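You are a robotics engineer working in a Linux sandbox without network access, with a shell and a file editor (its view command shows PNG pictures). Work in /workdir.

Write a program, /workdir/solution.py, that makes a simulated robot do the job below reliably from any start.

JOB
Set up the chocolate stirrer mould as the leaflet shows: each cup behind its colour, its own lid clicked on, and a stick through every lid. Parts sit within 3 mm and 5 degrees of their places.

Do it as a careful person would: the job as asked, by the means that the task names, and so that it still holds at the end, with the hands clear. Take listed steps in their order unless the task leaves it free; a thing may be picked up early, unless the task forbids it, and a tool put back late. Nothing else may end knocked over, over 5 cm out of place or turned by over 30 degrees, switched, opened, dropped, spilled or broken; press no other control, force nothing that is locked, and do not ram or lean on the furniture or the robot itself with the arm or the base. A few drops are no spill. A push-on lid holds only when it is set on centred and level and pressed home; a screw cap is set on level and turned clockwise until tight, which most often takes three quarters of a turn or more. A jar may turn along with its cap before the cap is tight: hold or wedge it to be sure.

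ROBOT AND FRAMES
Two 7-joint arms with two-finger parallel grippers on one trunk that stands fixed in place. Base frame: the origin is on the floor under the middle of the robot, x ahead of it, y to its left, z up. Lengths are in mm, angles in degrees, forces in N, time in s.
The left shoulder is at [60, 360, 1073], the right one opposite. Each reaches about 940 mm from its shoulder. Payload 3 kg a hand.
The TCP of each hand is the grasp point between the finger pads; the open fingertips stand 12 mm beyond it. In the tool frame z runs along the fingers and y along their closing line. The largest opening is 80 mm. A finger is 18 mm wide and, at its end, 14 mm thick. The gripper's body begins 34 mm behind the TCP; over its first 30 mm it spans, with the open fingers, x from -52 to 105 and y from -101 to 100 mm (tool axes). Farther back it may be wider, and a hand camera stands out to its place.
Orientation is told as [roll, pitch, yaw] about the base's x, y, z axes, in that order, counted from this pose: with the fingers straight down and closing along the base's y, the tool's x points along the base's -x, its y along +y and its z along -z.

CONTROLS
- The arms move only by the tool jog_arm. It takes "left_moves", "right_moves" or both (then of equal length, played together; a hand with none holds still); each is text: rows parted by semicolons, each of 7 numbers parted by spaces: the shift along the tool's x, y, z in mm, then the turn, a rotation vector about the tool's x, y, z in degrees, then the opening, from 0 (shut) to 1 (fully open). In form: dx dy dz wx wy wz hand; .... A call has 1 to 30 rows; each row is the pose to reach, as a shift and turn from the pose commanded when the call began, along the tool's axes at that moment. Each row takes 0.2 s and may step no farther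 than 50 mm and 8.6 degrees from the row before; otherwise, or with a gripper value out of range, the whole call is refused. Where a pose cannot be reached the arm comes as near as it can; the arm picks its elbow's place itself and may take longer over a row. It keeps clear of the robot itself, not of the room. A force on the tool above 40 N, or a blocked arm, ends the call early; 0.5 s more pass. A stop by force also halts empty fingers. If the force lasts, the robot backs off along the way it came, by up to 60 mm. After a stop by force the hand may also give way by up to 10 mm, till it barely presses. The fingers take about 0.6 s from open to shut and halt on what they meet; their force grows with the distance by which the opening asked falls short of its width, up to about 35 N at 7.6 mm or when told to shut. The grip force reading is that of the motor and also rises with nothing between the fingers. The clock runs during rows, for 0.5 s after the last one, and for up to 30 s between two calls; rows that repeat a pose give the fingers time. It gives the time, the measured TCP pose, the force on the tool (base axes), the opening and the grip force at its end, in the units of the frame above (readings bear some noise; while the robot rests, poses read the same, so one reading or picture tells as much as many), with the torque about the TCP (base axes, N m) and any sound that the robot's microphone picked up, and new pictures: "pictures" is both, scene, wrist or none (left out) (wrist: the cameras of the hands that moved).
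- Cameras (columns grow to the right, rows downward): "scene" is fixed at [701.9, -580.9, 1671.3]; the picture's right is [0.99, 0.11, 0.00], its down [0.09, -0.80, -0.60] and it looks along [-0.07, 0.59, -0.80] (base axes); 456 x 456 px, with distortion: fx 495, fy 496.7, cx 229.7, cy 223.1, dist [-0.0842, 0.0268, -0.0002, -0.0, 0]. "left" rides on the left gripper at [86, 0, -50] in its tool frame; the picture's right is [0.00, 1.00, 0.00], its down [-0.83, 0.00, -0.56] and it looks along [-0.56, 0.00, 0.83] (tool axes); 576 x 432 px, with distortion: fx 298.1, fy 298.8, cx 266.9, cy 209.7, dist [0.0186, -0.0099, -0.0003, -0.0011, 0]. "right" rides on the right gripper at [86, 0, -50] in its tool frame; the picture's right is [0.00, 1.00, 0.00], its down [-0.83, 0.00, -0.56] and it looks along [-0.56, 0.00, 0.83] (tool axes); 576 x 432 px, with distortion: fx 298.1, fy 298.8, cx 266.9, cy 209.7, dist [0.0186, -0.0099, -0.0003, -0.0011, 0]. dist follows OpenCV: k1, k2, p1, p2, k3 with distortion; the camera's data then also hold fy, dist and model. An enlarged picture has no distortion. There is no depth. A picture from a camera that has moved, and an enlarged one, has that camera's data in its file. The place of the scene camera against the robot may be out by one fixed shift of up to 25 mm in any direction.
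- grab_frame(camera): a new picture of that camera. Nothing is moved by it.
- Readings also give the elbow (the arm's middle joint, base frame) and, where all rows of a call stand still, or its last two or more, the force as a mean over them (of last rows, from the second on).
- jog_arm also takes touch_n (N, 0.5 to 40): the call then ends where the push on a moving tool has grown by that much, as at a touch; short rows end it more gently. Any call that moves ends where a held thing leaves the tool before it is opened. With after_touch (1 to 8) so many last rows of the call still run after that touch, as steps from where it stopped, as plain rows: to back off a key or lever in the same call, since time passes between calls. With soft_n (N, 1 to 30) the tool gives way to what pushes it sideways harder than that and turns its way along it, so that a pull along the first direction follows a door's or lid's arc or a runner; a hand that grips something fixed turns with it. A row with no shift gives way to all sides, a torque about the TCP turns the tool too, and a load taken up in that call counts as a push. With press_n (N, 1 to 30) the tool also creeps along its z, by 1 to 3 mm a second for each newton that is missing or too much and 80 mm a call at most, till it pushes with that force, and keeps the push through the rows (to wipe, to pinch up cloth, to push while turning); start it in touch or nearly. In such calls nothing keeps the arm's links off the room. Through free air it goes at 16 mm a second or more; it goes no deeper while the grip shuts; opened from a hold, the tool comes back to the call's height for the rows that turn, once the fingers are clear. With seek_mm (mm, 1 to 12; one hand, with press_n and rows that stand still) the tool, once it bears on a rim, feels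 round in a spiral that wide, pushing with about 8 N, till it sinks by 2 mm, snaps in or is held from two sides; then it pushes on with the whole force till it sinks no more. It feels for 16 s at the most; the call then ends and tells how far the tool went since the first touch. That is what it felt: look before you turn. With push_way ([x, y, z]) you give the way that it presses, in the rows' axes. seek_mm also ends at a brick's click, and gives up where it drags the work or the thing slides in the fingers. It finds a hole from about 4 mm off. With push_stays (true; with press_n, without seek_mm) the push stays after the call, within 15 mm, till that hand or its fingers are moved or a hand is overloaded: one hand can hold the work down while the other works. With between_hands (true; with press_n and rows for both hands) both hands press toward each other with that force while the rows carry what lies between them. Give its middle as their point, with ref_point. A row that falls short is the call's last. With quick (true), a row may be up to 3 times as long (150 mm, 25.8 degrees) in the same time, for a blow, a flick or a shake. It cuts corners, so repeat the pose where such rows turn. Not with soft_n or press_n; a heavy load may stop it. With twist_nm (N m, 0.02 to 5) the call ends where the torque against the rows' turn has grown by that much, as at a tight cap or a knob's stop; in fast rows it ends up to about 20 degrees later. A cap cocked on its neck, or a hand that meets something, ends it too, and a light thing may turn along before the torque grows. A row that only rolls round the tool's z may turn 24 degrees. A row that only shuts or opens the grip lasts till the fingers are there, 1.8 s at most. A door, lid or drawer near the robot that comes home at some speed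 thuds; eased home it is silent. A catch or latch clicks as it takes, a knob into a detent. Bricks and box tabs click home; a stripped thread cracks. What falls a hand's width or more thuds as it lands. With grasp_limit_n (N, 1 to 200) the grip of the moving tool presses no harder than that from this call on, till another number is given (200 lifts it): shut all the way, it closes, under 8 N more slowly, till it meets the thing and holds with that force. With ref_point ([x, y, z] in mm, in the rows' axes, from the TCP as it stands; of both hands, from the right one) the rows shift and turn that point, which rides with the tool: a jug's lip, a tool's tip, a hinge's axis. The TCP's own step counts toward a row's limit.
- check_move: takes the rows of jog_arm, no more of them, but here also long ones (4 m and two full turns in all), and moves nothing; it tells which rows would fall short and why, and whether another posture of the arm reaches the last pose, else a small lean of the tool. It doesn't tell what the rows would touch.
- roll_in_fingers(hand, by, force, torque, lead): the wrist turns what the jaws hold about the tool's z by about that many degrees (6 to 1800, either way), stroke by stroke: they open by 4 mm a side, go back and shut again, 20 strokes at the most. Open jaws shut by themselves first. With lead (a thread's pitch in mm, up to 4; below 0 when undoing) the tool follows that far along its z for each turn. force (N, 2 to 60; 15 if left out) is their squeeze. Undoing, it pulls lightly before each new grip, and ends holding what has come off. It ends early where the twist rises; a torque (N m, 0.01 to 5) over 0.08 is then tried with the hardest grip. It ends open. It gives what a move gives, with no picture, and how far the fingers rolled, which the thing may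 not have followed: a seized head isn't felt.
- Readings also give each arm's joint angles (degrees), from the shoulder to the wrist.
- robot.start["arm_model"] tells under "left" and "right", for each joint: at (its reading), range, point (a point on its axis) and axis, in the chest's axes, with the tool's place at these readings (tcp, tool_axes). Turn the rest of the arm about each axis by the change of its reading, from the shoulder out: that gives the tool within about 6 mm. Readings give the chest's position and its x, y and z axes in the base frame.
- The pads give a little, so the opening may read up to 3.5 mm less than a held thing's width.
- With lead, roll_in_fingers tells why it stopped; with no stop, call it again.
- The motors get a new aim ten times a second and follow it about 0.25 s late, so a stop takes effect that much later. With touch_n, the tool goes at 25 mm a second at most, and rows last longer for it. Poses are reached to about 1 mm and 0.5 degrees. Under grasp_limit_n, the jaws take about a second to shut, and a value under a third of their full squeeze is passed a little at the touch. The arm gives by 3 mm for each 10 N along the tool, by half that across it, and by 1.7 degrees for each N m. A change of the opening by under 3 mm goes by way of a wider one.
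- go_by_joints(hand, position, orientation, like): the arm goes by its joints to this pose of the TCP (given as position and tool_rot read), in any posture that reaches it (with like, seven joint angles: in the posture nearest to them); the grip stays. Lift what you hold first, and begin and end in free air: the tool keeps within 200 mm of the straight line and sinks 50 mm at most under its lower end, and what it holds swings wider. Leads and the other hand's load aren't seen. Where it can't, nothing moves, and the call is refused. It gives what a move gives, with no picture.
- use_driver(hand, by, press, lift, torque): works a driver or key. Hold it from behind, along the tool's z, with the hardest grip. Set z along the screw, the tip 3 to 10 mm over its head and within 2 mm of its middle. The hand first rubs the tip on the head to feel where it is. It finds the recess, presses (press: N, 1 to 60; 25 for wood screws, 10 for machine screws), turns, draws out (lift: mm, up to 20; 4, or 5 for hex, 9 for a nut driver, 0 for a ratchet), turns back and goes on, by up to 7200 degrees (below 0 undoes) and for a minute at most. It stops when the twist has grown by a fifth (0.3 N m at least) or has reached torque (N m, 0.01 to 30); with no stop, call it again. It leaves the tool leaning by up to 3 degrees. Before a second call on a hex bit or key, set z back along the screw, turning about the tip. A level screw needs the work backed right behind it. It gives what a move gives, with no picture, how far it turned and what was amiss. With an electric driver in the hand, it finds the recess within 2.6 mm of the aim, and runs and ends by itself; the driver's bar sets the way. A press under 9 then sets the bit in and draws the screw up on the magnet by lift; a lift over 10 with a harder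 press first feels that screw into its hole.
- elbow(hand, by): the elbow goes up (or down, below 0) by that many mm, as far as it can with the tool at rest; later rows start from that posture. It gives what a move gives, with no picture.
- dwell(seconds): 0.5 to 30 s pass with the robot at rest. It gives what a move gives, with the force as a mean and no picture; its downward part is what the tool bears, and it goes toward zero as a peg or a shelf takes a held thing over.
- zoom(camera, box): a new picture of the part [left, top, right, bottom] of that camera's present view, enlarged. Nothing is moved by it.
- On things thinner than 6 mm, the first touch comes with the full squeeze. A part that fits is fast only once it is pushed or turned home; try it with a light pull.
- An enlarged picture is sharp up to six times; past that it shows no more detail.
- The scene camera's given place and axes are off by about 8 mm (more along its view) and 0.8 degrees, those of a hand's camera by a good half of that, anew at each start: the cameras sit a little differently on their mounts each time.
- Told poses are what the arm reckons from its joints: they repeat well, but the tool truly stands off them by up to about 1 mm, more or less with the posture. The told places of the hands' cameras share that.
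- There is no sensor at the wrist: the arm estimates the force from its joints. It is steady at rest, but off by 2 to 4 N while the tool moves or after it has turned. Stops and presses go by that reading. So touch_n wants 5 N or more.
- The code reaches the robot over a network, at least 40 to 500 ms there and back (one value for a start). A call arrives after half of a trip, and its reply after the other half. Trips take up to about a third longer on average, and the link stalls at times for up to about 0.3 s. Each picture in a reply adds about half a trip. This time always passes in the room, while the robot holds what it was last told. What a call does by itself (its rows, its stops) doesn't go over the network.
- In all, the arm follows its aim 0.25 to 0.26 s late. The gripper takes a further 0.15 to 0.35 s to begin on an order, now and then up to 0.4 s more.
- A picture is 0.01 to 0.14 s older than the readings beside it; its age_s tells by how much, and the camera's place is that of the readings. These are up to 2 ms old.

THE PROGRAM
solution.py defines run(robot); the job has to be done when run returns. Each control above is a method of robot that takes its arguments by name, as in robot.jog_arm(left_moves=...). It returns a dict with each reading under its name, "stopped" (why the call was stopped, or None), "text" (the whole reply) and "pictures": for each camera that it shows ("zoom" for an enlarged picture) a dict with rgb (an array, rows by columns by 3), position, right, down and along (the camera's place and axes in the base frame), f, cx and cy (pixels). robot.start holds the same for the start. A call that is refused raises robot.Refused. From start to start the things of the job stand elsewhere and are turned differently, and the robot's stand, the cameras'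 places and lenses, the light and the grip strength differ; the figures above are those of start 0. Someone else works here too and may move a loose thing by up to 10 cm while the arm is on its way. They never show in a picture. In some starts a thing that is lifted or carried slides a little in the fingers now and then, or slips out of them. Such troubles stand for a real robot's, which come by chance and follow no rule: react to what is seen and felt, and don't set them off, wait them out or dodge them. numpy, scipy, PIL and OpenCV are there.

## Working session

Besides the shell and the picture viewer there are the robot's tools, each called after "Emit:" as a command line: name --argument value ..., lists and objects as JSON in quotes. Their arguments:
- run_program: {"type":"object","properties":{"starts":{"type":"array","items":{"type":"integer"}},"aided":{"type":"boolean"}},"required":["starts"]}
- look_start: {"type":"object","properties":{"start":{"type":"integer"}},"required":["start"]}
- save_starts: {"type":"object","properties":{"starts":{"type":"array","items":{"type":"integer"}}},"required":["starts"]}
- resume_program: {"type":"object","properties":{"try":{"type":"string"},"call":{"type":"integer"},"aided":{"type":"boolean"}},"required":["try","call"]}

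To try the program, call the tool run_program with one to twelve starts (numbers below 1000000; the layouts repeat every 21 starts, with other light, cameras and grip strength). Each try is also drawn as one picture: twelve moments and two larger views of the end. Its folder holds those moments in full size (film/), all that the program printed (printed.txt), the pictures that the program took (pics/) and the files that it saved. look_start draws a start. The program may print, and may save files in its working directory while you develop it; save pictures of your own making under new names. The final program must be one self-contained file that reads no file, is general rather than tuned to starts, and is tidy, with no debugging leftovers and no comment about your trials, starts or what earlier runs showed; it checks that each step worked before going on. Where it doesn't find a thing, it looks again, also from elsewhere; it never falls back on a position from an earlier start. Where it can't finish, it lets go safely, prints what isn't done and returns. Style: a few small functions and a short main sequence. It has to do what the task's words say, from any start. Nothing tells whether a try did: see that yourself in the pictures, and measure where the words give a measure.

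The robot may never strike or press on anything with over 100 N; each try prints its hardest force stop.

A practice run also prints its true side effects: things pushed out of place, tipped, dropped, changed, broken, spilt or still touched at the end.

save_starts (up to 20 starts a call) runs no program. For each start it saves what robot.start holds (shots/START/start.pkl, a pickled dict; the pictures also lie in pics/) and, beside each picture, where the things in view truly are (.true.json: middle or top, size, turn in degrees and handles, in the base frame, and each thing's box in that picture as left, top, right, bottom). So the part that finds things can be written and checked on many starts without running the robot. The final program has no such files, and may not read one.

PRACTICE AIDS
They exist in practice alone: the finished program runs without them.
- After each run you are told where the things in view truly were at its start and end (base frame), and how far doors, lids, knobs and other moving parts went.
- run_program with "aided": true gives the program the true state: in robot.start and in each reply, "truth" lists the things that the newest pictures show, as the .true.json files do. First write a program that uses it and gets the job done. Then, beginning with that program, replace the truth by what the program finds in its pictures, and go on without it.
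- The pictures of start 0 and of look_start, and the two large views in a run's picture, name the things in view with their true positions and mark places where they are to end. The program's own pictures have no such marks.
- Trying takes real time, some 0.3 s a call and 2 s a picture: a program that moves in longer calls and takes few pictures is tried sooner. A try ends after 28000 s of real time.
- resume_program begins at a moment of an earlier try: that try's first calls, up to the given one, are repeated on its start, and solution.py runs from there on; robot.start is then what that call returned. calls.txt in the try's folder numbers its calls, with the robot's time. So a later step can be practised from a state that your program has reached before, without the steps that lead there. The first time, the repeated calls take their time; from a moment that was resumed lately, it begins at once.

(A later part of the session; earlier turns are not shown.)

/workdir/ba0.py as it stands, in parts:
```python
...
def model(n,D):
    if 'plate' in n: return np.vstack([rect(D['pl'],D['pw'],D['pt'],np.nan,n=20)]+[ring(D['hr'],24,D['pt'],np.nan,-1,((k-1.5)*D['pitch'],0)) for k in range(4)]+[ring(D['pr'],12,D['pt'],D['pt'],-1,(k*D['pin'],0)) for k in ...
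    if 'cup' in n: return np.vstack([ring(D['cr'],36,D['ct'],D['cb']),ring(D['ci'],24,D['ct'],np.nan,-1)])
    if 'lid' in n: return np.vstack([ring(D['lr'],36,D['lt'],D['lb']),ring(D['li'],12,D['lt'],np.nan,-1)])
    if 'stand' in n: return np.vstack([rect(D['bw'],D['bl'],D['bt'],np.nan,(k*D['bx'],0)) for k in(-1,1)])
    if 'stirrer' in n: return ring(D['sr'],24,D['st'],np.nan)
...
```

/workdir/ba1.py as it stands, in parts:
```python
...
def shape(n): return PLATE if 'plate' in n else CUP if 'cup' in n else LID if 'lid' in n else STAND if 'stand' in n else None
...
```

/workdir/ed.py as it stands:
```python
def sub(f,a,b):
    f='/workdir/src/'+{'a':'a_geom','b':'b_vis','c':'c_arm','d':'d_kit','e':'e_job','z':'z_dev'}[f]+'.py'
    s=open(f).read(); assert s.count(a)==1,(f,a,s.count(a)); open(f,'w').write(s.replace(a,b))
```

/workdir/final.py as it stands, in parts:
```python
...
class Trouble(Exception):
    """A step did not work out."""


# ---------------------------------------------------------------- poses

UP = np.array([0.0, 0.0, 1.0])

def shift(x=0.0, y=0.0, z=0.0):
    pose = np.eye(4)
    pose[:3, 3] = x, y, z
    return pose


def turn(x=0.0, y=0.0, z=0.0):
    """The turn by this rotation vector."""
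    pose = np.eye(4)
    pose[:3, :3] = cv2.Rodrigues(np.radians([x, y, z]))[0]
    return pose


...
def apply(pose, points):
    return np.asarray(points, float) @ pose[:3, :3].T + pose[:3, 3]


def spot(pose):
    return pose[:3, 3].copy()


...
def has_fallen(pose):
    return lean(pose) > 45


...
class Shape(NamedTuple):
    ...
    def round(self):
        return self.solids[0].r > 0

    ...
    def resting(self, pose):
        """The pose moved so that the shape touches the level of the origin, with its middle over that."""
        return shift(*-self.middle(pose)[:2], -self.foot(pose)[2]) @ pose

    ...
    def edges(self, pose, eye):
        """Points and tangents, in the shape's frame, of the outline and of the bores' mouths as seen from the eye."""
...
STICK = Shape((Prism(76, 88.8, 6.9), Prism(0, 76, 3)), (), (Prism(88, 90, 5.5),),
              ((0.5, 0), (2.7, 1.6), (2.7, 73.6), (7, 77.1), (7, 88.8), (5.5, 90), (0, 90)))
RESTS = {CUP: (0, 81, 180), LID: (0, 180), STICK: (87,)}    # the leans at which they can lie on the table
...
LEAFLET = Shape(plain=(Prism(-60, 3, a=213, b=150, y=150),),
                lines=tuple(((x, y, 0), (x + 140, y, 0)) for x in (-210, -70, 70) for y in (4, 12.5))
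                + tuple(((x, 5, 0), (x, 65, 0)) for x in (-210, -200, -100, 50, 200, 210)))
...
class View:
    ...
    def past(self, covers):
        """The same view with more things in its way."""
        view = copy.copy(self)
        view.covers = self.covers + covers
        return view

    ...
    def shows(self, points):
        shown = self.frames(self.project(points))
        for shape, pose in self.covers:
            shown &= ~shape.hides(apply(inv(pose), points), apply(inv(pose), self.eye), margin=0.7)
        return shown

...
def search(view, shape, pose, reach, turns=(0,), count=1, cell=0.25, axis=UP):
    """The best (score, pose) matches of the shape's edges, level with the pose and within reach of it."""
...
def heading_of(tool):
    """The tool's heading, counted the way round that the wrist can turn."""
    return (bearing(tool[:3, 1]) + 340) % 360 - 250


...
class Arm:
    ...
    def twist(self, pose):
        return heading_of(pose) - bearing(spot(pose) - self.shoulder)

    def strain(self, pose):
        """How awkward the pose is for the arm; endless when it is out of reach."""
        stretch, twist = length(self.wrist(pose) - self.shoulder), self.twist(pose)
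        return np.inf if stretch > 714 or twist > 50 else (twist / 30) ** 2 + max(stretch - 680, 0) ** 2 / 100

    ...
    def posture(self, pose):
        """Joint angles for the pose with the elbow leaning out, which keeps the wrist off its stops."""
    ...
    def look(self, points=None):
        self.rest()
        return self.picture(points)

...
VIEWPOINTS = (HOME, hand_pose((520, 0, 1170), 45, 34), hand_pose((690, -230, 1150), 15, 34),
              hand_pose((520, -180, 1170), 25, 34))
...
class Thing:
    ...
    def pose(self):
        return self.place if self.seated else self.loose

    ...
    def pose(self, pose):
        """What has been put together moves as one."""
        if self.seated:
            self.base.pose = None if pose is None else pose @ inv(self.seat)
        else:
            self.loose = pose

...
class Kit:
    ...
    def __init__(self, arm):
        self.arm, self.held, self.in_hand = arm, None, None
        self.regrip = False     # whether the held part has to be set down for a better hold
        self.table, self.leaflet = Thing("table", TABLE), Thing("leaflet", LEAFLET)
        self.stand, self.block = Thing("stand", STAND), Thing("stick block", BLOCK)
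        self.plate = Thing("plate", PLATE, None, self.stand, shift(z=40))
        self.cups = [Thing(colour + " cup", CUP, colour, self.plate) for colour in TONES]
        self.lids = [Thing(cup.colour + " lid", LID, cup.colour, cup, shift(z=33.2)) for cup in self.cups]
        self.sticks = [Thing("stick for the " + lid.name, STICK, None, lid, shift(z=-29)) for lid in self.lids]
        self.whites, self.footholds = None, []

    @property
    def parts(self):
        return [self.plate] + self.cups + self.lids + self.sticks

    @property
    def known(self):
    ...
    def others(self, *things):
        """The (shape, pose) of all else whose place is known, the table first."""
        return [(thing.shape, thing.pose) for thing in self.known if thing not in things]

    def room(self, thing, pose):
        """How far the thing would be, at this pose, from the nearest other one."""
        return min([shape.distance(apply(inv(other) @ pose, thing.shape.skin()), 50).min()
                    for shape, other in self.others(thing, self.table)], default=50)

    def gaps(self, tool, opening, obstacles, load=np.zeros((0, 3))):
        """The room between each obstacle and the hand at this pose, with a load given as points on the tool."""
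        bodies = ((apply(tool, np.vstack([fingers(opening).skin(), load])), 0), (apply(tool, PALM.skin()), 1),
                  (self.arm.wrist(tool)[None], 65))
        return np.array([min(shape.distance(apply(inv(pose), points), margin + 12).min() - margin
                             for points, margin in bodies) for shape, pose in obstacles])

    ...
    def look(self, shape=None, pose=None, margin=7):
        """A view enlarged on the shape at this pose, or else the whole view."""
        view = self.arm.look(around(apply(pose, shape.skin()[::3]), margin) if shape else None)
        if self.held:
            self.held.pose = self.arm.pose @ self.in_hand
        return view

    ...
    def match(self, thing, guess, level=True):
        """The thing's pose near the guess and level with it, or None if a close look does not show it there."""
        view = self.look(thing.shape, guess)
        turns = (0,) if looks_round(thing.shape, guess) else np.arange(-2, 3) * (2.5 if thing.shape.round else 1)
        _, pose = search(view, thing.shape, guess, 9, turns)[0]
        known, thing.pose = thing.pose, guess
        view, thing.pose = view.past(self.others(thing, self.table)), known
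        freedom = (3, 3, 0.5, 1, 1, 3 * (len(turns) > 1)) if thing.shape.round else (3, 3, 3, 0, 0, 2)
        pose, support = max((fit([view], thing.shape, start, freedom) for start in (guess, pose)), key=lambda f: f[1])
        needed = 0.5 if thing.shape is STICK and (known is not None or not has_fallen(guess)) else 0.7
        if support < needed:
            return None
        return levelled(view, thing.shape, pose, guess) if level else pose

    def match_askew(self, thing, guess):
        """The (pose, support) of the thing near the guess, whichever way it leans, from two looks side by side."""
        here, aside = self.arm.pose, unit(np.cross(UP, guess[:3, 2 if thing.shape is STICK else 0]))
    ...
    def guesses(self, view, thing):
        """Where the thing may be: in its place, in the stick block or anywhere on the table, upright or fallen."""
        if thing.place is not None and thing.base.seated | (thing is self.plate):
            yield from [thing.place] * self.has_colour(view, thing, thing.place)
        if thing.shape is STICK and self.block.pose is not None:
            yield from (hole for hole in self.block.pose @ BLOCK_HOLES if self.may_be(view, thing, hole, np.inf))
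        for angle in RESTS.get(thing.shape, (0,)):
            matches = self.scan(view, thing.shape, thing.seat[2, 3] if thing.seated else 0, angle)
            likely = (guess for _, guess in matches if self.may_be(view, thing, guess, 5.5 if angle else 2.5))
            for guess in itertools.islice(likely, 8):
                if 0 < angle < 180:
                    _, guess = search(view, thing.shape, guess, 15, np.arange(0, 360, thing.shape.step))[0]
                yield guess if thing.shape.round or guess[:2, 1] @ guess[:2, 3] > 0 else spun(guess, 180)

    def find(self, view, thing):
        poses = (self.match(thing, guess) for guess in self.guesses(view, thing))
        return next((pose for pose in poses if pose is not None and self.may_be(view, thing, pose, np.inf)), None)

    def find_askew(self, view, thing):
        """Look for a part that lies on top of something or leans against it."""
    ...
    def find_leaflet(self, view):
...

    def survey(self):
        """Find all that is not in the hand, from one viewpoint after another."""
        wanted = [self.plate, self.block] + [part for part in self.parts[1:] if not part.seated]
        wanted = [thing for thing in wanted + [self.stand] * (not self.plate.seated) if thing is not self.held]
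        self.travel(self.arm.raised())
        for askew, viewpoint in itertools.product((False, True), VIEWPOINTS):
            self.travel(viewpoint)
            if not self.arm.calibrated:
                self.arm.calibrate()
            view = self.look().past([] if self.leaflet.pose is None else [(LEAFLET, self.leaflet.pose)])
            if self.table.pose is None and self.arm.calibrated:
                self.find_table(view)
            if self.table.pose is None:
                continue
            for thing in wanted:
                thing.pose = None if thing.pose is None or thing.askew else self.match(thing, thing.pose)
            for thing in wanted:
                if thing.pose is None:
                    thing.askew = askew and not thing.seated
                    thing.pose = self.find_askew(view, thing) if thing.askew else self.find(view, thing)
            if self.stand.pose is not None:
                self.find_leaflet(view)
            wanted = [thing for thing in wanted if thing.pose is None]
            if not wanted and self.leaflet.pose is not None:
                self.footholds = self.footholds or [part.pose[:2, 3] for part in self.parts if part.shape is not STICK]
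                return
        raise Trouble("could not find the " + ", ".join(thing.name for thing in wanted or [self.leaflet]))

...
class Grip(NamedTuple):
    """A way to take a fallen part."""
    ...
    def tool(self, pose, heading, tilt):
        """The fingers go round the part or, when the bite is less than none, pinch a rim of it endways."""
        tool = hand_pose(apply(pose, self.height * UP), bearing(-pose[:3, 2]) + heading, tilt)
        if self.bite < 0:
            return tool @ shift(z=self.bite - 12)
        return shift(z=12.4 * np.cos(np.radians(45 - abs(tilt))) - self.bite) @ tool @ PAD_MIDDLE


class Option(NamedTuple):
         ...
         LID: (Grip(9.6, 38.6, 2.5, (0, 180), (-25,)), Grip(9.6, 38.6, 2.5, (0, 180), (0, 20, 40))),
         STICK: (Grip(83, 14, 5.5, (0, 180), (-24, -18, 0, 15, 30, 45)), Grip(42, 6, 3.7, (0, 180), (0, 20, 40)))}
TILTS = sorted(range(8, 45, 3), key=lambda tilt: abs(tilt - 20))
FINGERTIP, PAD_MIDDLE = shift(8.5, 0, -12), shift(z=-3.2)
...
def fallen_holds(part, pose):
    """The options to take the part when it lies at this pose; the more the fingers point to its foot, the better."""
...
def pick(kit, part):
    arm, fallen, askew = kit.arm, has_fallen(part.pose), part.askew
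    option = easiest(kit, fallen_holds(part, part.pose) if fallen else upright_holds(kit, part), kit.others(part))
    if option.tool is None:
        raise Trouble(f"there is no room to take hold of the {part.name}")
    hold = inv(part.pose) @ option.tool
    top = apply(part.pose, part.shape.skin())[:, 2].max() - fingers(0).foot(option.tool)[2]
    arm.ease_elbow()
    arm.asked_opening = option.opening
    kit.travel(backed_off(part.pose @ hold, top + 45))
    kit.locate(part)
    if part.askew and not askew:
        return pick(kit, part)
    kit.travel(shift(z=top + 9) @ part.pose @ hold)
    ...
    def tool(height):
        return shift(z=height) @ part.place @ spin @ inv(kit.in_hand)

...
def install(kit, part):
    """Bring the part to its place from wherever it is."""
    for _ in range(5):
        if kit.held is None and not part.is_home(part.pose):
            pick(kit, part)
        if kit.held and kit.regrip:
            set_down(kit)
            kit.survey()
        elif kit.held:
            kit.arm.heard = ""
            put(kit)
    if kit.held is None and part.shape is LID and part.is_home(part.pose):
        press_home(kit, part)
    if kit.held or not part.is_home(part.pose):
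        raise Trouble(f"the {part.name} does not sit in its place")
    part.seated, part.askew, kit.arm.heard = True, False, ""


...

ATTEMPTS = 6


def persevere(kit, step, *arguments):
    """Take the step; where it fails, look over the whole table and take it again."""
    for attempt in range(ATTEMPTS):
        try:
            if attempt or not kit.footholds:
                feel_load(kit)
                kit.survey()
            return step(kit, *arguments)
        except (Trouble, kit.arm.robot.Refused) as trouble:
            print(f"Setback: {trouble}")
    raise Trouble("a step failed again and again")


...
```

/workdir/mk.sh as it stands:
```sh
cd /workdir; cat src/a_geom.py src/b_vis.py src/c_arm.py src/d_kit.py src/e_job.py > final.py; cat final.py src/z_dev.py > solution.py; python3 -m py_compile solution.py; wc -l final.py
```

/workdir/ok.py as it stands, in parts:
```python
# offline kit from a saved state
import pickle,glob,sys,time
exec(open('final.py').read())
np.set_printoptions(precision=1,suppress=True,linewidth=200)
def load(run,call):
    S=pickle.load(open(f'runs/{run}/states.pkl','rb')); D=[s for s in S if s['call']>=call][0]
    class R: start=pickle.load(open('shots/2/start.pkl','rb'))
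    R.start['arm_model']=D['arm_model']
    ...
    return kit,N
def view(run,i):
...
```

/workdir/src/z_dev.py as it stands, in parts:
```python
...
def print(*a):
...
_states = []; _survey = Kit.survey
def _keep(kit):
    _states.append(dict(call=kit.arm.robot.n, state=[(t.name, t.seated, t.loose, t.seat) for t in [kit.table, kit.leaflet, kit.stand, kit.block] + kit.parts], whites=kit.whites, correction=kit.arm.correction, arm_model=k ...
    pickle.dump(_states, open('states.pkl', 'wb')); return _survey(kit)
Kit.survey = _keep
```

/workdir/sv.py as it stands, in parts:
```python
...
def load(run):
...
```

Emit:
run_program --starts '[48,59]' --aided true

```text
start 48: the program ran to its end; ended at 69 s after 59 calls; force stops 0; side effects: none; picture: runs/057_start48/film.png
truly, at the start (base frame, mm): mould stand middle [681.0, -16.0, 878.0], turned -40.0 degrees; four-hole plate middle [639.0, -99.0, 855.0], turned -44.0 degrees; brown mould cup middle [523.0, -139.0, 869.0], turned -42.0 degrees; wooden stirrer stick middle [512.0, 110.0, 901.0], turned -70.0 degrees; cream mould cup middle [412.0, 41.0, 869.0], turned -45.0 degrees; wooden stirrer stick middle [528.0, 65.0, 901.0], turned -70.0 degrees; orange mould cup middle [576.0, -177.0, 869.0], turned -39.0 degrees; wooden stirrer stick middle [470.0, 95.0, 901.0], turned -70.0 degrees; green mould cup middle [482.0, -91.0, 869.0], turned -53.0 degrees; wooden stirrer stick middle [487.0, 50.0, 901.0], turned -70.0 degrees; brown mould lid middle [763.0, -232.0, 857.0], turned -55.0 degrees; cream mould lid middle [832.0, -142.0, 857.0], turned -13.0 degrees; orange mould lid middle [653.0, -234.0, 857.0], turned 44.0 degrees; green mould lid middle [695.0, -282.0, 857.0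], turned -46.0 degrees; stick block middle [499.0, 80.0, 864.0], turned -70.0 degrees; leaflet middle [792.0, 94.0, 983.0], turned -45.0 degrees
truly, at the end (base frame, mm): mould stand middle [681.0, -16.0, 878.0], turned -40.0 degrees; four-hole plate middle [639.0, -99.0, 855.0], turned -44.0 degrees; brown mould cup middle [523.0, -139.0, 869.0], turned -42.0 degrees; wooden stirrer stick middle [512.0, 110.0, 901.0], turned -70.0 degrees; cream mould cup middle [412.0, 41.0, 869.0], turned -45.0 degrees; wooden stirrer stick middle [528.0, 65.0, 901.0], turned -70.0 degrees; orange mould cup middle [576.0, -177.0, 869.0], turned -39.0 degrees; wooden stirrer stick middle [470.0, 95.0, 901.0], turned -70.0 degrees; green mould cup middle [482.0, -91.0, 869.0], turned -53.0 degrees; wooden stirrer stick middle [487.0, 50.0, 901.0], turned -70.0 degrees; brown mould lid middle [763.0, -232.0, 857.0], turned -55.0 degrees; cream mould lid middle [832.0, -142.0, 857.0], turned -13.0 degrees; orange mould lid middle [653.0, -234.0, 857.0], turned 44.0 degrees; green mould lid middle [695.0, -282.0, 857.0], turned -46.0 degrees; leaflet middle [792.0, 94.0, 983.0], turned -45.0 degrees; stick block middle [499.0, 80.0, 864.0], turned -70.0 degrees
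The mould is set up.

start 59: the program ran to its end; ended at 74 s after 37 calls; force stops 0; side effects: none; picture: runs/057_start59/film.png
truly, at the start (base frame, mm): mould stand middle [773.0, 48.0, 878.0], turned -43.0 degrees; four-hole plate middle [675.0, 4.0, 855.0], turned -47.0 degrees; brown mould cup middle [600.0, -23.0, 869.0], turned -49.0 degrees; wooden stirrer stick middle [600.0, 222.0, 901.0], turned -49.0 degrees; cream mould cup middle [510.0, 83.0, 869.0], turned -71.0 degrees; wooden stirrer stick middle [632.0, 186.0, 901.0], turned -49.0 degrees; orange mould cup middle [647.0, -95.0, 869.0], turned -49.0 degrees; wooden stirrer stick middle [567.0, 193.0, 901.0], turned -49.0 degrees; green mould cup middle [546.0, 26.0, 869.0], turned -41.0 degrees; wooden stirrer stick middle [599.0, 157.0, 901.0], turned -49.0 degrees; brown mould lid middle [804.0, -160.0, 857.0], turned 130.0 degrees; cream mould lid middle [878.0, -104.0, 857.0], turned -162.0 degrees; orange mould lid middle [691.0, -167.0, 857.0], turned -126.0 degrees; green mould lid middle [758.0, -212.0, 857.0], turned -50.0 degrees; stick block middle [600.0, 189.0, 864.0], turned -49.0 degrees
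truly, at the end (base frame, mm): mould stand middle [773.0, 48.0, 878.0], turned -43.0 degrees; four-hole plate middle [675.0, 4.0, 855.0], turned -47.0 degrees; brown mould cup middle [600.0, -23.0, 869.0], turned -49.0 degrees; wooden stirrer stick middle [600.0, 222.0, 901.0], turned -49.0 degrees; cream mould cup middle [510.0, 83.0, 869.0], turned -71.0 degrees; wooden stirrer stick middle [632.0, 186.0, 901.0], turned -49.0 degrees; orange mould cup middle [647.0, -95.0, 869.0], turned -49.0 degrees; wooden stirrer stick middle [567.0, 193.0, 901.0], turned -49.0 degrees; green mould cup middle [546.0, 26.0, 869.0], turned -41.0 degrees; wooden stirrer stick middle [599.0, 157.0, 901.0], turned -49.0 degrees; brown mould lid middle [804.0, -160.0, 857.0], turned 130.0 degrees; cream mould lid middle [878.0, -104.0, 857.0], turned -162.0 degrees; orange mould lid middle [691.0, -167.0, 857.0], turned -126.0 degrees; green mould lid middle [758.0, -212.0, 857.0], turned -50.0 degrees; stick block middle [600.0, 189.0, 864.0], turned -49.0 degrees; leaflet middle [871.0, 164.0, 983.0], turned -45.0 degrees
The mould is set up.
```

```bash
cd /workdir && for s in 48 59; do grep -E 'match.*STICK' runs/057_start$s/log.txt | cut -c1-110; echo; done
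```

```text
    match v40 STICK [485.5  48.7 855.4] d [-0.3  0.4  0. ] lean 0.2 su 0.84/0.84 n2
    match v41 STICK [527.1  63.5 855.3] d [-0.2  0.5 -0. ] lean 0.3 su 0.86/0.86 n2
    match v42 STICK [469.5  93.8 855.4] d [-0.2  0.3 -0. ] lean 0.3 su 0.81/0.81 n2
    match v43 STICK [510.6 108.7 855.3] d [-0.5  0.5 -0.1] lean 0.5 su 0.83/0.82 n2

    match v17 STICK [596.3 155.5 854.7] d [-0.1  0.7 -0. ] lean 0.4 su 0.77/0.77 n2
    match v18 STICK [629.2 184.5 854.7] d [-0.2  0.5 -0. ] lean 0.5 su 0.82/0.82 n2
    match v19 STICK [564.3 191.4 854.7] d [-0.3  0.6 -0. ] lean 0.5 su 0.81/0.81 n2
    match v20 STICK [791.2 187.6 851.5] d [-0.4 -1.3 -0. ] lean 87.0 su 0.53/0.44 n2
    match v21 STICK [597.1 136.6 851.5] d [4.7 4.8 0. ] lean 87.0 su 0.58/0.38 n2
    match v22 STICK [673.2  95.4 851.6] d [1.6 6.  0.1] lean 85.8 su 0.40/0.32 n2
    match v23 STICK [880.5   5.2 851.5] d [ 1.5 -6.9 -0. ] lean 86.6 su 0.40/0.27 n2
    match v24 STICK [585.6 265.4 851.5] d [-8.4 -3.7 -0. ] lean 86.9 su 0.40/0.30 n2
    match v25 STICK [676.2 -32.1 851.5] d [5.7 5.9 0. ] lean 86.9 su 0.74/0.29 n2
```

```bash
cd /workdir && python3 sv.py '057_start59' 1 25 && python3 - <<'E'
import glob,re,json
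from PIL import Image, ImageDraw
P=sorted(glob.glob('runs/056_start48/pics/*.png'),key=lambda p:int(re.search(r'pics/(\d+)',p)[1]))
F=[i for i,p in enumerate(P) if 'zoom' in p and json.load(open(p[:-4]+'.json')).get('f',json.load(open(p[:-4]+'.json')).get('fx',999))<320]
print([P[i][-12:-9] for i in F])
i=[i for i in F if int(P[i][-12:-9])>100][0]
im=Image.new('RGB',(4*400,3*300)); im.paste(Image.open('pics/m1.png').resize((400,300)),(1200,600))
for k,p in enumerate([P[i]]+P[i+3:i+13]):
    j=Image.open(p).convert('RGB').resize((400,300),Image.LANCZOS); ImageDraw.Draw(j).text((4,4),p[-12:],fill=(0,0,255)); im.paste(j,(k%4*400,k//4*300))
im.resize((1200,675),Image.LANCZOS).save('pics/fail4.png')
E
```

```text
['010', '013', '063', '073', '077', '085', '090', '094', '103', '170', '368', '467', '477', '488', '498', '508']
```

View /workdir/pics/fail4.png

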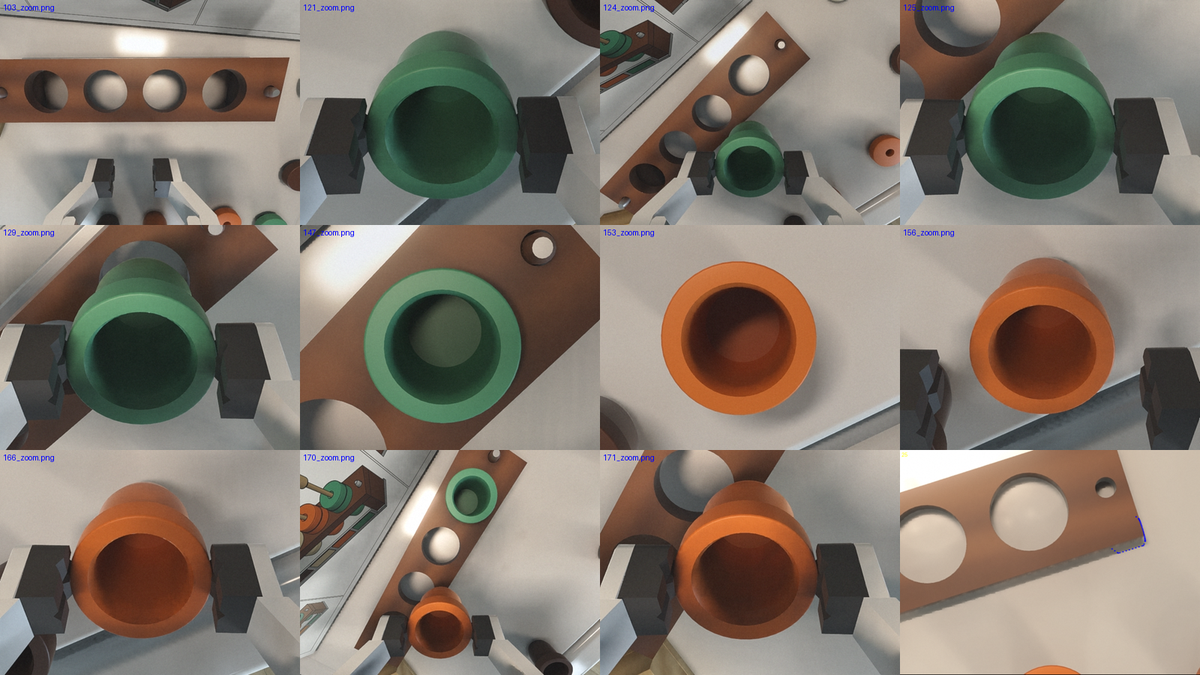

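```bash
cd /workdir && python3 - <<'E'
from ed import sub
sub('d','''        if support < needed:
            return None
''','''        if support < needed:
            return None
        in_sight = view.shows(apply(pose, thing.shape.edges(pose, view.eye)[0])).mean()
        if known is None and has_fallen(pose) and (in_sight < 0.5 or self.room(thing, pose) < -3):
            return None
''')
sub('d','''    def survey(self):
        """Find all that is not in the hand, from one viewpoint after another."""''','''    def survey(self, first=0):
        """Find all that is not in the hand, from one viewpoint after another."""''')
sub('d','itertools.product((False, True), VIEWPOINTS):','itertools.product((False, True), np.roll(VIEWPOINTS, -first, axis=0)):')
sub('e','''                kit.survey()
            return step''','''                kit.survey(first=attempt // 2)
            return step''')
sub('e','''    if option.tool is None:
        raise Trouble(f"there is no room to take hold''','''    if option.tool is None:
        part.pose = None
        raise Trouble(f"there is no room to take hold''')
sub('z','def _keep(kit):','def _keep(kit, **k):'); sub('z','return _survey(kit)','return _survey(kit, **k)')
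E
sh mk.sh; cat > t13.py <<'E'
from ok import *
kit,N=load('053_start7',300)
for p in kit.cups+kit.lids+[kit.plate]: p.seated=True
for n in ('green','orange'): N[f'stick for the {n} lid'].seated=True
part=N['stick for the cream lid']
def lying(x,y,foot): return shift(x,y,850)@turn(z=foot)@STICK.resting(turn(y=-87))
part.loose=lying(627.5,56.5,121)
print('foot',spot(part.pose),'head',apply(part.pose,83*UP))
obs=kit.others(part); names=[t.name for t in kit.known if t is not part]
for o in fallen_holds(part,part.pose):
    g=kit.gaps(o.tool,o.opening,obs)
    print(round(heading_of(o.tool)),'tilt',round(np.degrees(np.arcsin(o.tool[2,0]))),o.width,'twist %.0f strain %.0f'%(kit.arm.twist(o.tool),kit.arm.strain(o.tool)),kit.arm.posture(o.tool) is not None,[(n,round(x)) for n,x in zip(names,g) if x<1])
print(kit.arm.model['range'])
E
python3 t13.py
```

```text
1294 final.py
foot [604.4  95.  852.8] head [647.   24.  857.2]
-239 tilt -24 14 twist -272 strain 82 False [('stand', -7), ('stick block', -14), ('plate', -5), ('brown cup', -2), ('brown lid', -3), ('stick for the brown lid', -3)]
-239 tilt -18 14 twist -272 strain 82 False [('stand', -6), ('stick block', -10), ('plate', -5), ('brown cup', -3), ('brown lid', -2), ('stick for the brown lid', -5)]
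-239 tilt 0 14 twist -272 strain 82 False [('stand', -2), ('plate', -3), ('brown cup', -3), ('brown lid', -2), ('stick for the brown lid', -6)]
-239 tilt 15 14 twist -272 strain 82 True [('stand', -1), ('plate', -5), ('brown cup', -4), ('cream cup', 0), ('brown lid', -4), ('cream lid', -3), ('stick for the brown lid', -6)]
-239 tilt 30 14 twist -272 strain 82 True [('stand', -1), ('plate', -5), ('brown cup', -3), ('cream cup', -3), ('brown lid', -4), ('cream lid', -4)]
-239 tilt 45 14 twist -272 strain 82 True [('stand', -1), ('plate', -5), ('brown cup', -3), ('cream cup', -3), ('orange cup', -1), ('brown lid', -4), ('cream lid', -4), ('orange lid', -3)]
-59 tilt -24 14 twist -92 strain 9 True [('stand', -1), ('plate', -5), ('brown cup', -3), ('cream cup', -4), ('brown lid', -4), ('cream lid', -4)]
-59 tilt -18 14 twist -92 strain 9 True [('stand', -1), ('plate', -5), ('brown cup', -3), ('cream cup', -2), ('brown lid', -5), ('cream lid', -4)]
-59 tilt 0 14 twist -92 strain 9 True [('stand', -2), ('plate', -3), ('brown cup', -3), ('brown lid', -2)]
-59 tilt 15 14 twist -92 strain 9 True [('stand', -5), ('plate', -5), ('brown cup', -3), ('brown lid', -3)]
-59 tilt 30 14 twist -92 strain 9 True [('stand', -8), ('plate', -5), ('brown cup', -3), ('brown lid', -4), ('stick for the brown lid', -3)]
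-59 tilt 45 14 twist -92 strain 9 True [('stand', -9), ('stick block', 0), ('plate', -5), ('stick for the brown lid', -1)]
-239 tilt 0 6 twist -276 strain 84 False [('stand', -4), ('plate', -3), ('stick for the brown lid', -3)]
-239 tilt 20 6 twist -275 strain 84 True [('stand', -5), ('plate', -5), ('brown cup', -3), ('brown lid', -4), ('stick for the brown lid', -5)]
-239 tilt 40 6 twist -275 strain 84 True [('stand', -7), ('plate', -5), ('brown cup', -4), ('cream cup', 0), ('brown lid', -4), ('cream lid', -2)]
-59 tilt 0 6 twist -96 strain 10 True [('stand', -4), ('plate', -3), ('stick for the brown lid', 1)]
-59 tilt 20 6 twist -96 strain 10 True [('stick for the brown lid', -4)]
-59 tilt 40 6 twist -96 strain 10 True [('stick block', -11), ('stick for the brown lid', -2)]
[[-164.  164.]
 [ -99.   99.]
 [-164.  164.]
 [   6.  174.]
 [-164.  164.]
 [ -33.  179.]
 [-209.  119.]]
```

```bash
cd /workdir && cat > t14.py <<'E'
from ok import *
import collections
kit,N=load(sys.argv[1],0+int(sys.argv[2]))
for p in kit.cups+kit.lids+[kit.plate]: p.seated=True
order=[N[f'stick for the {n} lid'] for n in ('green','orange','cream','brown')]
holes=[s.loose.copy() for s in order]
z=kit.table.pose[2,3]
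def lying(x,y,foot): return shift(x,y,z)@turn(z=foot)@STICK.resting(turn(y=-87))
def feas(opts,part):
    obs=kit.others(part)
    obs=[o for o in obs]
    for tool,op in opts:
        if np.isfinite(kit.arm.strain(tool)) and all(kit.gaps(tool,op,[o])[0]>.5 for o in obs[4:5]+obs[:4]+obs[5:]) and kit.arm.posture(tool) is not None: return True
    return False
def shaft(pose,hs,offs,tilts,op=16): return [(Grip(h,6,3.7,(),()).tool(pose,d+o,t),op) for h in hs for d in (0,180) for o in offs for t in tilts]
rng=np.random.default_rng(0); C=collections.Counter(); n=0
while n<60:
    k=rng.integers(4); part=order[k]
    for i,s in enumerate(order): s.seated=i<k; s.loose=holes[i]
    a,b=spot(holes[k]),spot(part.place)-45*np.array([.87,.5,0]); p=a+(b-a)*rng.uniform(.3,1); ang=rng.uniform(0,360)
    c=p+rng.normal(0,15,3)-35*np.array([np.cos(np.radians(ang)),np.sin(np.radians(ang)),0])
    part.loose=lying(c[0],c[1],ang)
    if kit.room(part,part.pose)<0: continue
    n+=1; pose=part.pose
    base=[(o.tool,o.opening) for o in fallen_holds(part,pose)]
    more=shaft(pose,(14,28,42,56,66),(0,),(-20,-10,0,10,20,30,40,50))
    r=None
    def both(opts):
        for m in range(k+1,5):
            for i,s in enumerate(order):
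                if i!=k: s.seated=i<m
            if feas(opts,part): return True
        return False
    r='base' if feas(base,part) else 'swap' if both(base) else 'more' if both(more) else None
    for off in (15,30,45):
        if r is None and both(shaft(pose,(20,42,60),(off,-off),(-15,0,20,40),16+off//2)): r='off%d'%off
    C[r]+=1
print(C)
E
(timeout 500 python3 t14.py 053_start7 300 & timeout 500 python3 t14.py 053_start5 100; wait); python3 rs.py '03[89]*' '04[0-8]*' 2>/dev/null | grep -i stick | cut -c1-330 | head -24
```

```text
Counter({'base': 38, None: 6, 'off45': 5, 'off30': 4, 'swap': 3, 'more': 3, 'off15': 1})
Counter({'base': 37, None: 9, 'off30': 7, 'off45': 3, 'swap': 3, 'more': 1})
stick orange: DROP; 1343:!could not find the stick for the orange lid @229 163 5 0 87; 1556:!GAVE UP stick for the orange lid @229 163 5 0 87; 
stick green : DROP; @756 -34 855 0 87 pick c-126 h-58 t-24 w14; 
stick orange: DROP; @592 106 873 0 111 552 117 901 0 1 pick none; 1079:!there is no room to take hold of the stick for t @592 106 873 0 111 552 117 901 0 1; @592 106 873 0 111 552 117 901 0 1 pick none; @592 106 873 0 111 552 117 901 0 1 pick c-150 h-44 t-24 w14; 1218:!the stick for the orange lid is not where it was @592 106 87
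stick cream : DROP; @533 42 855 0 87 pick none; 1304:!there is no room to take hold of the stick for t @533 42 855 0 87; 1413:!could not find the stick for the cream lid @533 42 855 0 87; @533 42 855 0 87 pick c-150 h-44 t-24 w14; 1442:!the stick for the cream lid is not where it was  @533 42 855 0 87; 1443:!GAVE UP stick for th
stick brown : DROP; @509 77 855 0 87 552 57 855 0 87 pick c-150 h-44 t-24 w14; 1509:!the stick for the brown lid is not where it was  @509 77 855 0 87 552 57 855 0 87; @509 77 855 0 87 552 57 855 0 87 pick c6 h-23 t15 w14; @509 77 855 0 87 552 57 855 0 87 pick c37 h42 t0 w6; 1619:!GAVE UP stick for the brown lid @509 77 855 0 87
stick green : DROP; @836 -70 855 0 87 pick none; 899:!there is no room to take hold of the stick for t @836 -70 855 0 87; @836 -70 855 0 87 pick none; @836 -70 855 0 87 pick none; 926:!GAVE UP stick for the green lid @836 -70 855 0 87; 
stick orange: DROP; @661 1 855 0 87 pick c-135 h-117 t-24 w14; 
stick cream : DROP; @647 -65 855 0 87 pick c-142 h-97 t-24 w14; 
stick brown : DROP; @554 43 855 0 87 pick c-119 h-148 t-24 w14; 
stick green : DROP; @601 222 901 0 0 pick c0 h48 t23 w14; 
stick orange: DROP; @709 50 855 0 87 pick none; 991:!there is no room to take hold of the stick for t @709 50 855 0 87; @709 50 855 0 87 pick none; @709 50 855 0 87 pick none; 1018:!GAVE UP stick for the orange lid @709 50 855 0 87; 
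stick brown : DROP; @545 48 855 0 87 pick c-122 h-142 t-24 w14; 
stick orange: DROP; @656 -61 883 0 46 pick none; 1543:!there is no room to take hold of the stick for t @656 -61 883 0 46; @656 -61 883 0 46 pick none; @656 -61 883 0 46 pick none; 1574:!GAVE UP stick for the orange lid @656 -61 883 0 46; 
stick cream : DROP; @494 43 855 0 87 pick none; 1616:!there is no room to take hold of the stick for t @494 43 855 0 87; @494 43 855 0 87 pick none; @494 43 855 0 87 pick none; 1704:!GAVE UP stick for the cream lid @494 43 855 0 87; 
stick brown : DROP; @549 -62 855 0 87 pick c73 h-102 t0 w6; SD c26 h65 t41 w14; @587 -164 855 0 87 pick c-138 h-118 t-24 w14; 
stick green : DROP; @703 -57 855 0 87 pick c-145 h-87 t-24 w14; 
stick orange: DROP; @584 167 901 0 3 pick c0 h44 t20 w14; 
stick cream : DROP; @663 134 855 0 87 pick none; 1135:!there is no room to take hold of the stick for t @663 134 855 0 87; @663 134 855 0 87 pick none; @663 134 855 0 87 pick none; 1158:!GAVE UP stick for the cream lid @663 134 855 0 87; 
stick brown : DROP; @660 135 855 0 87 667 97 860 0 94 pick none; 1203:!there is no room to take hold of the stick for t @660 135 855 0 87 667 97 860 0 94; @660 135 855 0 87 667 97 860 0 94 pick none; @660 135 855 0 87 667 97 860 0 94 pick none; 1226:!GAVE UP stick for the brown lid @660 135 855 0 87 667 97 860 0 94; 
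stick orange: pick c54 h44 t30 w14.5; 20:!stopped in row 3 (right hand): the held thing le @710 53 855 0 87; @710 53 855 0 87 pick c0 h45 t20 w14; 
stick orange: pick c54 h44 t30 w14.5; 20:!the fingers missed the stick for the orange lid @712 53 855 0 87; @712 53 855 0 87 pick c69 h48 t45 w14.5; @708 61 855 0 87 pick c0 h45 t20 w14; 
```

```bash
cd /workdir && python3 - <<'E'
from ed import sub
sub('e','''         STICK: (Grip(83, 14, 5.5, (0, 180), (-24, -18, 0, 15, 30, 45)), Grip(42, 6, 3.7, (0, 180), (0, 20, 40)))}''',
'''         STICK: (Grip(83, 14, 5.5, (0, 180), (-24, -18, 0, 15, 30, 45)),
                 *(Grip(z, 6, 1.8 + z / 22, (0, 180), (-20, -10, 0, 10, 20, 30, 40, 50)) for z in (42, 58, 26)))}''')
sub('e','''        part.pose = None
        raise Trouble(f"there is no room to take hold''','''        kit.forget(part)
        raise Trouble(f"there is no room to take hold''')
sub('d','''    def room(self, thing, pose):''','''    def forget(self, part):
        """Have the part and its likes looked for afresh; of the sticks, those in the block then come first."""
        for other in self.parts:
            if not other.seated and (other.shape, other.colour) == (part.shape, part.colour):
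                other.pose = None

    def room(self, thing, pose):''')
sub('d','''        for angle in RESTS.get(thing.shape, (0,)):
            matches''','''        for angle in (angle for angle in RESTS.get(thing.shape, (0,)) if self.surveyed or not angle):
            matches''')
sub('d','''        self.whites, self.footholds = None, []
''','''        self.whites, self.footholds = None, []

    @property
    def surveyed(self):
        """Whether all things have been found once; till then nothing has been handled that could have fallen."""
        return bool(self.footholds)
''')
sub('d','''            for thing in wanted:
                thing.pose = None if thing.pose is None or thing.askew else self.match(thing, thing.pose)
            for thing in wanted:
                if thing.pose is None:
                    thing.askew = askew and not thing.seated
                    thing.pose = self.find_askew(view, thing) if thing.askew else self.find(view, thing)
            if self.stand.pose is not None:
                self.find_leaflet(view)
            wanted = [thing for thing in wanted if thing.pose is None]
''','''            wanted = self.take_stock(view, wanted, askew)
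            if self.stand.pose is not None:
                self.find_leaflet(view)
''')
sub('d','''    def survey(self, first=0):''','''    def take_stock(self, view, things, askew):
        """See if the things are where they were, and look for those that are not. Gives those that are still unseen."""
        hidden = [thing for thing in things if not askew and thing.pose is not None
                  and not view.shows(apply(thing.pose, [thing.shape.top])).all()]
        for thing in things:
            if thing.pose is not None and thing not in hidden:
                thing.pose = None if thing.askew else self.match(thing, thing.pose)
        for thing in things:
            if thing.pose is None:
                thing.askew = askew and not thing.seated
                thing.pose = self.find_askew(view, thing) if thing.askew else self.find(view, thing)
        return [thing for thing in things if thing.pose is None or thing in hidden]

    def survey(self, first=0):''')
sub('d','raise Trouble("could not find the "','raise Lost("could not find the "')
sub('a','''    """A step did not work out."""
''','''    """A step did not work out."""


class Lost(Trouble):
    """A thing was not to be seen from any viewpoint."""
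''')
sub('e','''    for attempt in range(ATTEMPTS):
        try:
            if attempt or not kit.footholds:''','''    losses = 0
    for attempt in range(ATTEMPTS):
        try:
            if attempt or not kit.surveyed:''')
sub('e','''            print(f"Setback: {trouble}")
''','''            losses += isinstance(trouble, Lost)
            if losses == SEARCHES:
                raise
            print(f"Setback: {trouble}")
''')
sub('e','ATTEMPTS = 6\n','ATTEMPTS, SEARCHES = 6, 2\n')
sub('d','''            view = self.look().past([] if self.leaflet.pose is None else [(LEAFLET, self.leaflet.pose)])
''','''            view = self.look()
            view = view.past([(thing.shape, thing.pose) for thing in self.known if thing in (self.leaflet, self.held)])
''')
E
sh mk.sh; awk 'length>120' final.py; grep -n 'left the\|jog' runs/056_start49/calls.txt | tail -22 | tr '\n' ';'
```

```text
1322 final.py
479:479 658.0 s jog_arm;480:480 659.4 s jog_arm;481:481 660.5 s jog_arm;482:482 662.4 s jog_arm;485:485 667.2 s jog_arm;488:488 670.5 s jog_arm;491:491 674.2 s jog_arm;492:492 675.0 s jog_arm;494:494 678.2 s jog_arm;495:495 679.6 s jog_arm;498:498 683.9 s jog_arm;500:500 686.6 s jog_arm;501:501 689.3 s jog_arm;512:512 703.9 s jog_arm;513:513 705.5 s jog_arm;520:520 712.0 s jog_arm;521:521 713.6 s jog_arm;528:528 720.3 s jog_arm;529:529 721.9 s jog_arm;536:536 728.4 s jog_arm;537:537 729.9 s jog_arm;544:544 736.6 s jog_arm;
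```

Emit:
run_program --starts '[48,59,49,43]' --aided true

```text
start 48: the program ran to its end; ended at 708 s after 553 calls; force stops 0; side effects: none; picture: runs/058_start48/film.png
truly, at the start (base frame, mm): mould stand middle [681.0, -16.0, 878.0], turned -40.0 degrees; four-hole plate middle [639.0, -99.0, 855.0], turned -44.0 degrees; brown mould cup middle [523.0, -139.0, 869.0], turned -42.0 degrees; wooden stirrer stick middle [512.0, 110.0, 901.0], turned -70.0 degrees; cream mould cup middle [412.0, 41.0, 869.0], turned -45.0 degrees; wooden stirrer stick middle [528.0, 65.0, 901.0], turned -70.0 degrees; orange mould cup middle [576.0, -177.0, 869.0], turned -39.0 degrees; wooden stirrer stick middle [470.0, 95.0, 901.0], turned -70.0 degrees; green mould cup middle [482.0, -91.0, 869.0], turned -53.0 degrees; wooden stirrer stick middle [487.0, 50.0, 901.0], turned -70.0 degrees; brown mould lid middle [763.0, -232.0, 857.0], turned -55.0 degrees; cream mould lid middle [832.0, -142.0, 857.0], turned -13.0 degrees; orange mould lid middle [653.0, -234.0, 857.0], turned 44.0 degrees; green mould lid middle [695.0, -282.0, 857.0], turned -46.0 degrees; stick block middle [499.0, 80.0, 864.0], turned -70.0 degrees; leaflet middle [792.0, 94.0, 983.0], turned -45.0 degrees
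truly, at the end (base frame, mm): mould stand middle [681.0, -16.0, 878.0], turned -40.0 degrees; four-hole plate middle [681.0, -15.0, 895.0], turned -41.0 degrees; brown mould cup middle [626.0, 32.0, 889.0], turned -78.0 degrees; wooden stirrer stick middle [736.0, -62.0, 919.0], turned -95.0 degrees; cream mould cup middle [663.0, 1.0, 889.0], turned -105.0 degrees; wooden stirrer stick middle [663.0, 1.0, 919.0], turned -83.0 degrees; orange mould cup middle [700.0, -31.0, 889.0], turned -71.0 degrees; wooden stirrer stick middle [699.0, -31.0, 919.0], turned -92.0 degrees; green mould cup middle [736.0, -62.0, 889.0], turned -47.0 degrees; wooden stirrer stick middle [626.0, 32.0, 919.0], turned -80.0 degrees; brown mould lid middle [626.0, 32.0, 910.0], turned -76.0 degrees; cream mould lid middle [663.0, 1.0, 910.0], turned -32.0 degrees; orange mould lid middle [700.0, -31.0, 910.0], turned 21.0 degrees; green mould lid middle [736.0, -62.0, 910.0], turned -42.0 degrees; leaflet middle [792.0, 94.0, 983.0], turned -45.0 degrees; stick block middle [499.0, 80.0, 864.0], turned -70.0 degrees
The mould is set up.

start 59: the program ran to its end; ended at 773 s after 491 calls; force stops 0; side effects: none; picture: runs/058_start59/film.png
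truly, at the start (base frame, mm): mould stand middle [773.0, 48.0, 878.0], turned -43.0 degrees; four-hole plate middle [675.0, 4.0, 855.0], turned -47.0 degrees; brown mould cup middle [600.0, -23.0, 869.0], turned -49.0 degrees; wooden stirrer stick middle [600.0, 222.0, 901.0], turned -49.0 degrees; cream mould cup middle [510.0, 83.0, 869.0], turned -71.0 degrees; wooden stirrer stick middle [632.0, 186.0, 901.0], turned -49.0 degrees; orange mould cup middle [647.0, -95.0, 869.0], turned -49.0 degrees; wooden stirrer stick middle [567.0, 193.0, 901.0], turned -49.0 degrees; green mould cup middle [546.0, 26.0, 869.0], turned -41.0 degrees; wooden stirrer stick middle [599.0, 157.0, 901.0], turned -49.0 degrees; brown mould lid middle [804.0, -160.0, 857.0], turned 130.0 degrees; cream mould lid middle [878.0, -104.0, 857.0], turned -162.0 degrees; orange mould lid middle [691.0, -167.0, 857.0], turned -126.0 degrees; green mould lid middle [758.0, -212.0, 857.0], turned -50.0 degrees; stick block middle [600.0, 189.0, 864.0], turned -49.0 degrees
truly, at the end (base frame, mm): mould stand middle [773.0, 48.0, 878.0], turned -43.0 degrees; four-hole plate middle [773.0, 49.0, 895.0], turned -43.0 degrees; brown mould cup middle [719.0, 97.0, 889.0], turned -95.0 degrees; wooden stirrer stick middle [826.0, 1.0, 919.0], turned -73.0 degrees; cream mould cup middle [754.0, 65.0, 889.0], turned -128.0 degrees; wooden stirrer stick middle [754.0, 65.0, 919.0], turned -61.0 degrees; orange mould cup middle [791.0, 33.0, 889.0], turned -85.0 degrees; wooden stirrer stick middle [791.0, 33.0, 919.0], turned -67.0 degrees; green mould cup middle [826.0, 1.0, 889.0], turned -71.0 degrees; wooden stirrer stick middle [719.0, 97.0, 919.0], turned -58.0 degrees; brown mould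 lid middle [719.0, 97.0, 910.0], turned 102.0 degrees; cream mould lid middle [754.0, 65.0, 910.0], turned 148.0 degrees; orange mould lid middle [791.0, 33.0, 910.0], turned -156.0 degrees; green mould lid middle [826.0, 1.0, 910.0], turned -56.0 degrees; stick block middle [599.0, 189.0, 864.0], turned -49.0 degrees; leaflet middle [871.0, 164.0, 983.0], turned -45.0 degrees
The mould is set up.

start 49: the program ran to its end; ended at 1214 s after 854 calls; force stops 0; side effects: none; picture: runs/058_start49/film.png
truly, at the start (base frame, mm): mould stand middle [753.0, -5.0, 878.0], turned -47.0 degrees; four-hole plate middle [666.0, -46.0, 855.0], turned -43.0 degrees; brown mould cup middle [583.0, -77.0, 869.0], turned -44.0 degrees; wooden stirrer stick middle [601.0, 171.0, 901.0], turned -61.0 degrees; cream mould cup middle [467.0, 34.0, 869.0], turned -107.0 degrees; wooden stirrer stick middle [624.0, 129.0, 901.0], turned -61.0 degrees; orange mould cup middle [640.0, -126.0, 869.0], turned -48.0 degrees; wooden stirrer stick middle [562.0, 149.0, 901.0], turned -61.0 degrees; green mould cup middle [523.0, -18.0, 869.0], turned -29.0 degrees; wooden stirrer stick middle [586.0, 107.0, 901.0], turned -61.0 degrees; brown mould lid middle [793.0, -180.0, 857.0], turned -51.0 degrees; cream mould lid middle [899.0, -123.0, 857.0], turned -38.0 degrees; orange mould lid middle [686.0, -174.0, 857.0], turned -49.0 degrees; green mould lid middle [745.0, -272.0, 857.0], turned 168.0 degrees; stick block middle [593.0, 139.0, 864.0], turned -61.0 degrees; leaflet middle [816.0, 148.0, 983.0], turned -46.0 degrees
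truly, at the end (base frame, mm): mould stand middle [753.0, -5.0, 878.0], turned -47.0 degrees; four-hole plate middle [753.0, -5.0, 895.0], turned -47.0 degrees; brown mould cup middle [703.0, 48.0, 889.0], turned -88.0 degrees; wooden stirrer stick middle [601.0, 171.0, 901.0], turned -61.0 degrees; cream mould cup middle [736.0, 13.0, 889.0], turned -169.0 degrees; wooden stirrer stick middle [624.0, 129.0, 901.0], turned -61.0 degrees; orange mould cup middle [769.0, -21.0, 889.0], turned -86.0 degrees; wooden stirrer stick middle [562.0, 149.0, 901.0], turned -61.0 degrees; green mould cup middle [801.0, -56.0, 889.0], turned -67.0 degrees; wooden stirrer stick middle [586.0, 107.0, 901.0], turned -61.0 degrees; brown mould lid middle [793.0, -180.0, 857.0], turned -51.0 degrees; cream mould lid middle [957.0, -52.0, 857.0], turned -49.0 degrees; orange mould lid middle [769.0, -21.0, 910.0], turned -81.0 degrees; green mould lid middle [801.0, -56.0, 910.0], turned 165.0 degrees; leaflet middle [816.0, 148.0, 983.0], turned -46.0 degrees; stick block middle [593.0, 139.0, 864.0], turned -61.0 degrees
Setback: the cream lid is not where it was expected
Setback: could not find the cream lid
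Giving up: could not find the cream lid
Not in place: cream lid, brown lid, stick for the green lid, stick for the orange lid, sti

start 43: the program ran to its end; ended at 728 s after 493 calls; force stops 0; side effects: none; picture: runs/058_start43/film.png
truly, at the start (base frame, mm): mould stand middle [725.0, -6.0, 878.0], turned -45.0 degrees; four-hole plate middle [653.0, -55.0, 855.0], turned -45.0 degrees; brown mould cup middle [557.0, -94.0, 869.0], turned 75.0 degrees; wooden stirrer stick middle [581.0, 156.0, 901.0], turned -40.0 degrees; cream mould cup middle [488.0, 84.0, 869.0], turned -32.0 degrees; wooden stirrer stick middle [618.0, 125.0, 901.0], turned -40.0 degrees; orange mould cup middle [616.0, -148.0, 869.0], turned -165.0 degrees; wooden stirrer stick middle [552.0, 122.0, 901.0], turned -40.0 degrees; green mould cup middle [471.0, 8.0, 869.0], turned -41.0 degrees; wooden stirrer stick middle [589.0, 92.0, 901.0], turned -40.0 degrees; brown mould lid middle [790.0, -178.0, 857.0], turned -22.0 degrees; cream mould lid middle [867.0, -156.0, 857.0], turned -51.0 degrees; orange mould lid middle [681.0, -184.0, 857.0], turned -11.0 degrees; green mould lid middle [760.0, -250.0, 857.0], turned 97.0 degrees; stick block middle [585.0, 124.0, 864.0], turned -40.0 degrees; leaflet middle [812.0, 140.0, 983.0], turned -44.0 degrees
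truly, at the end (base frame, mm): mould stand middle [725.0, -6.0, 878.0], turned -45.0 degrees; four-hole plate middle [725.0, -5.0, 895.0], turned -45.0 degrees; brown mould cup middle [675.0, 47.0, 889.0], turned 31.0 degrees; wooden stirrer stick middle [776.0, -56.0, 919.0], turned -60.0 degrees; cream mould cup middle [709.0, 13.0, 889.0], turned -92.0 degrees; wooden stirrer stick middle [709.0, 13.0, 919.0], turned -52.0 degrees; orange mould cup middle [741.0, -22.0, 889.0], turned 156.0 degrees; wooden stirrer stick middle [741.0, -22.0, 919.0], turned -56.0 degrees; green mould cup middle [776.0, -56.0, 889.0], turned -83.0 degrees; wooden stirrer stick middle [675.0, 48.0, 919.0], turned -49.0 degrees; brown mould lid middle [675.0, 47.0, 910.0], turned -60.0 degrees; cream mould lid middle [709.0, 13.0, 910.0], turned -66.0 degrees; orange mould lid middle [741.0, -22.0, 910.0], turned -43.0 degrees; green mould lid middle [776.0, -56.0, 910.0], turned 93.0 degrees; leaflet middle [812.0, 140.0, 983.0], turned -44.0 degrees; stick block middle [585.0, 124.0, 864.0], turned -40.0 degrees
The mould is set up.
```

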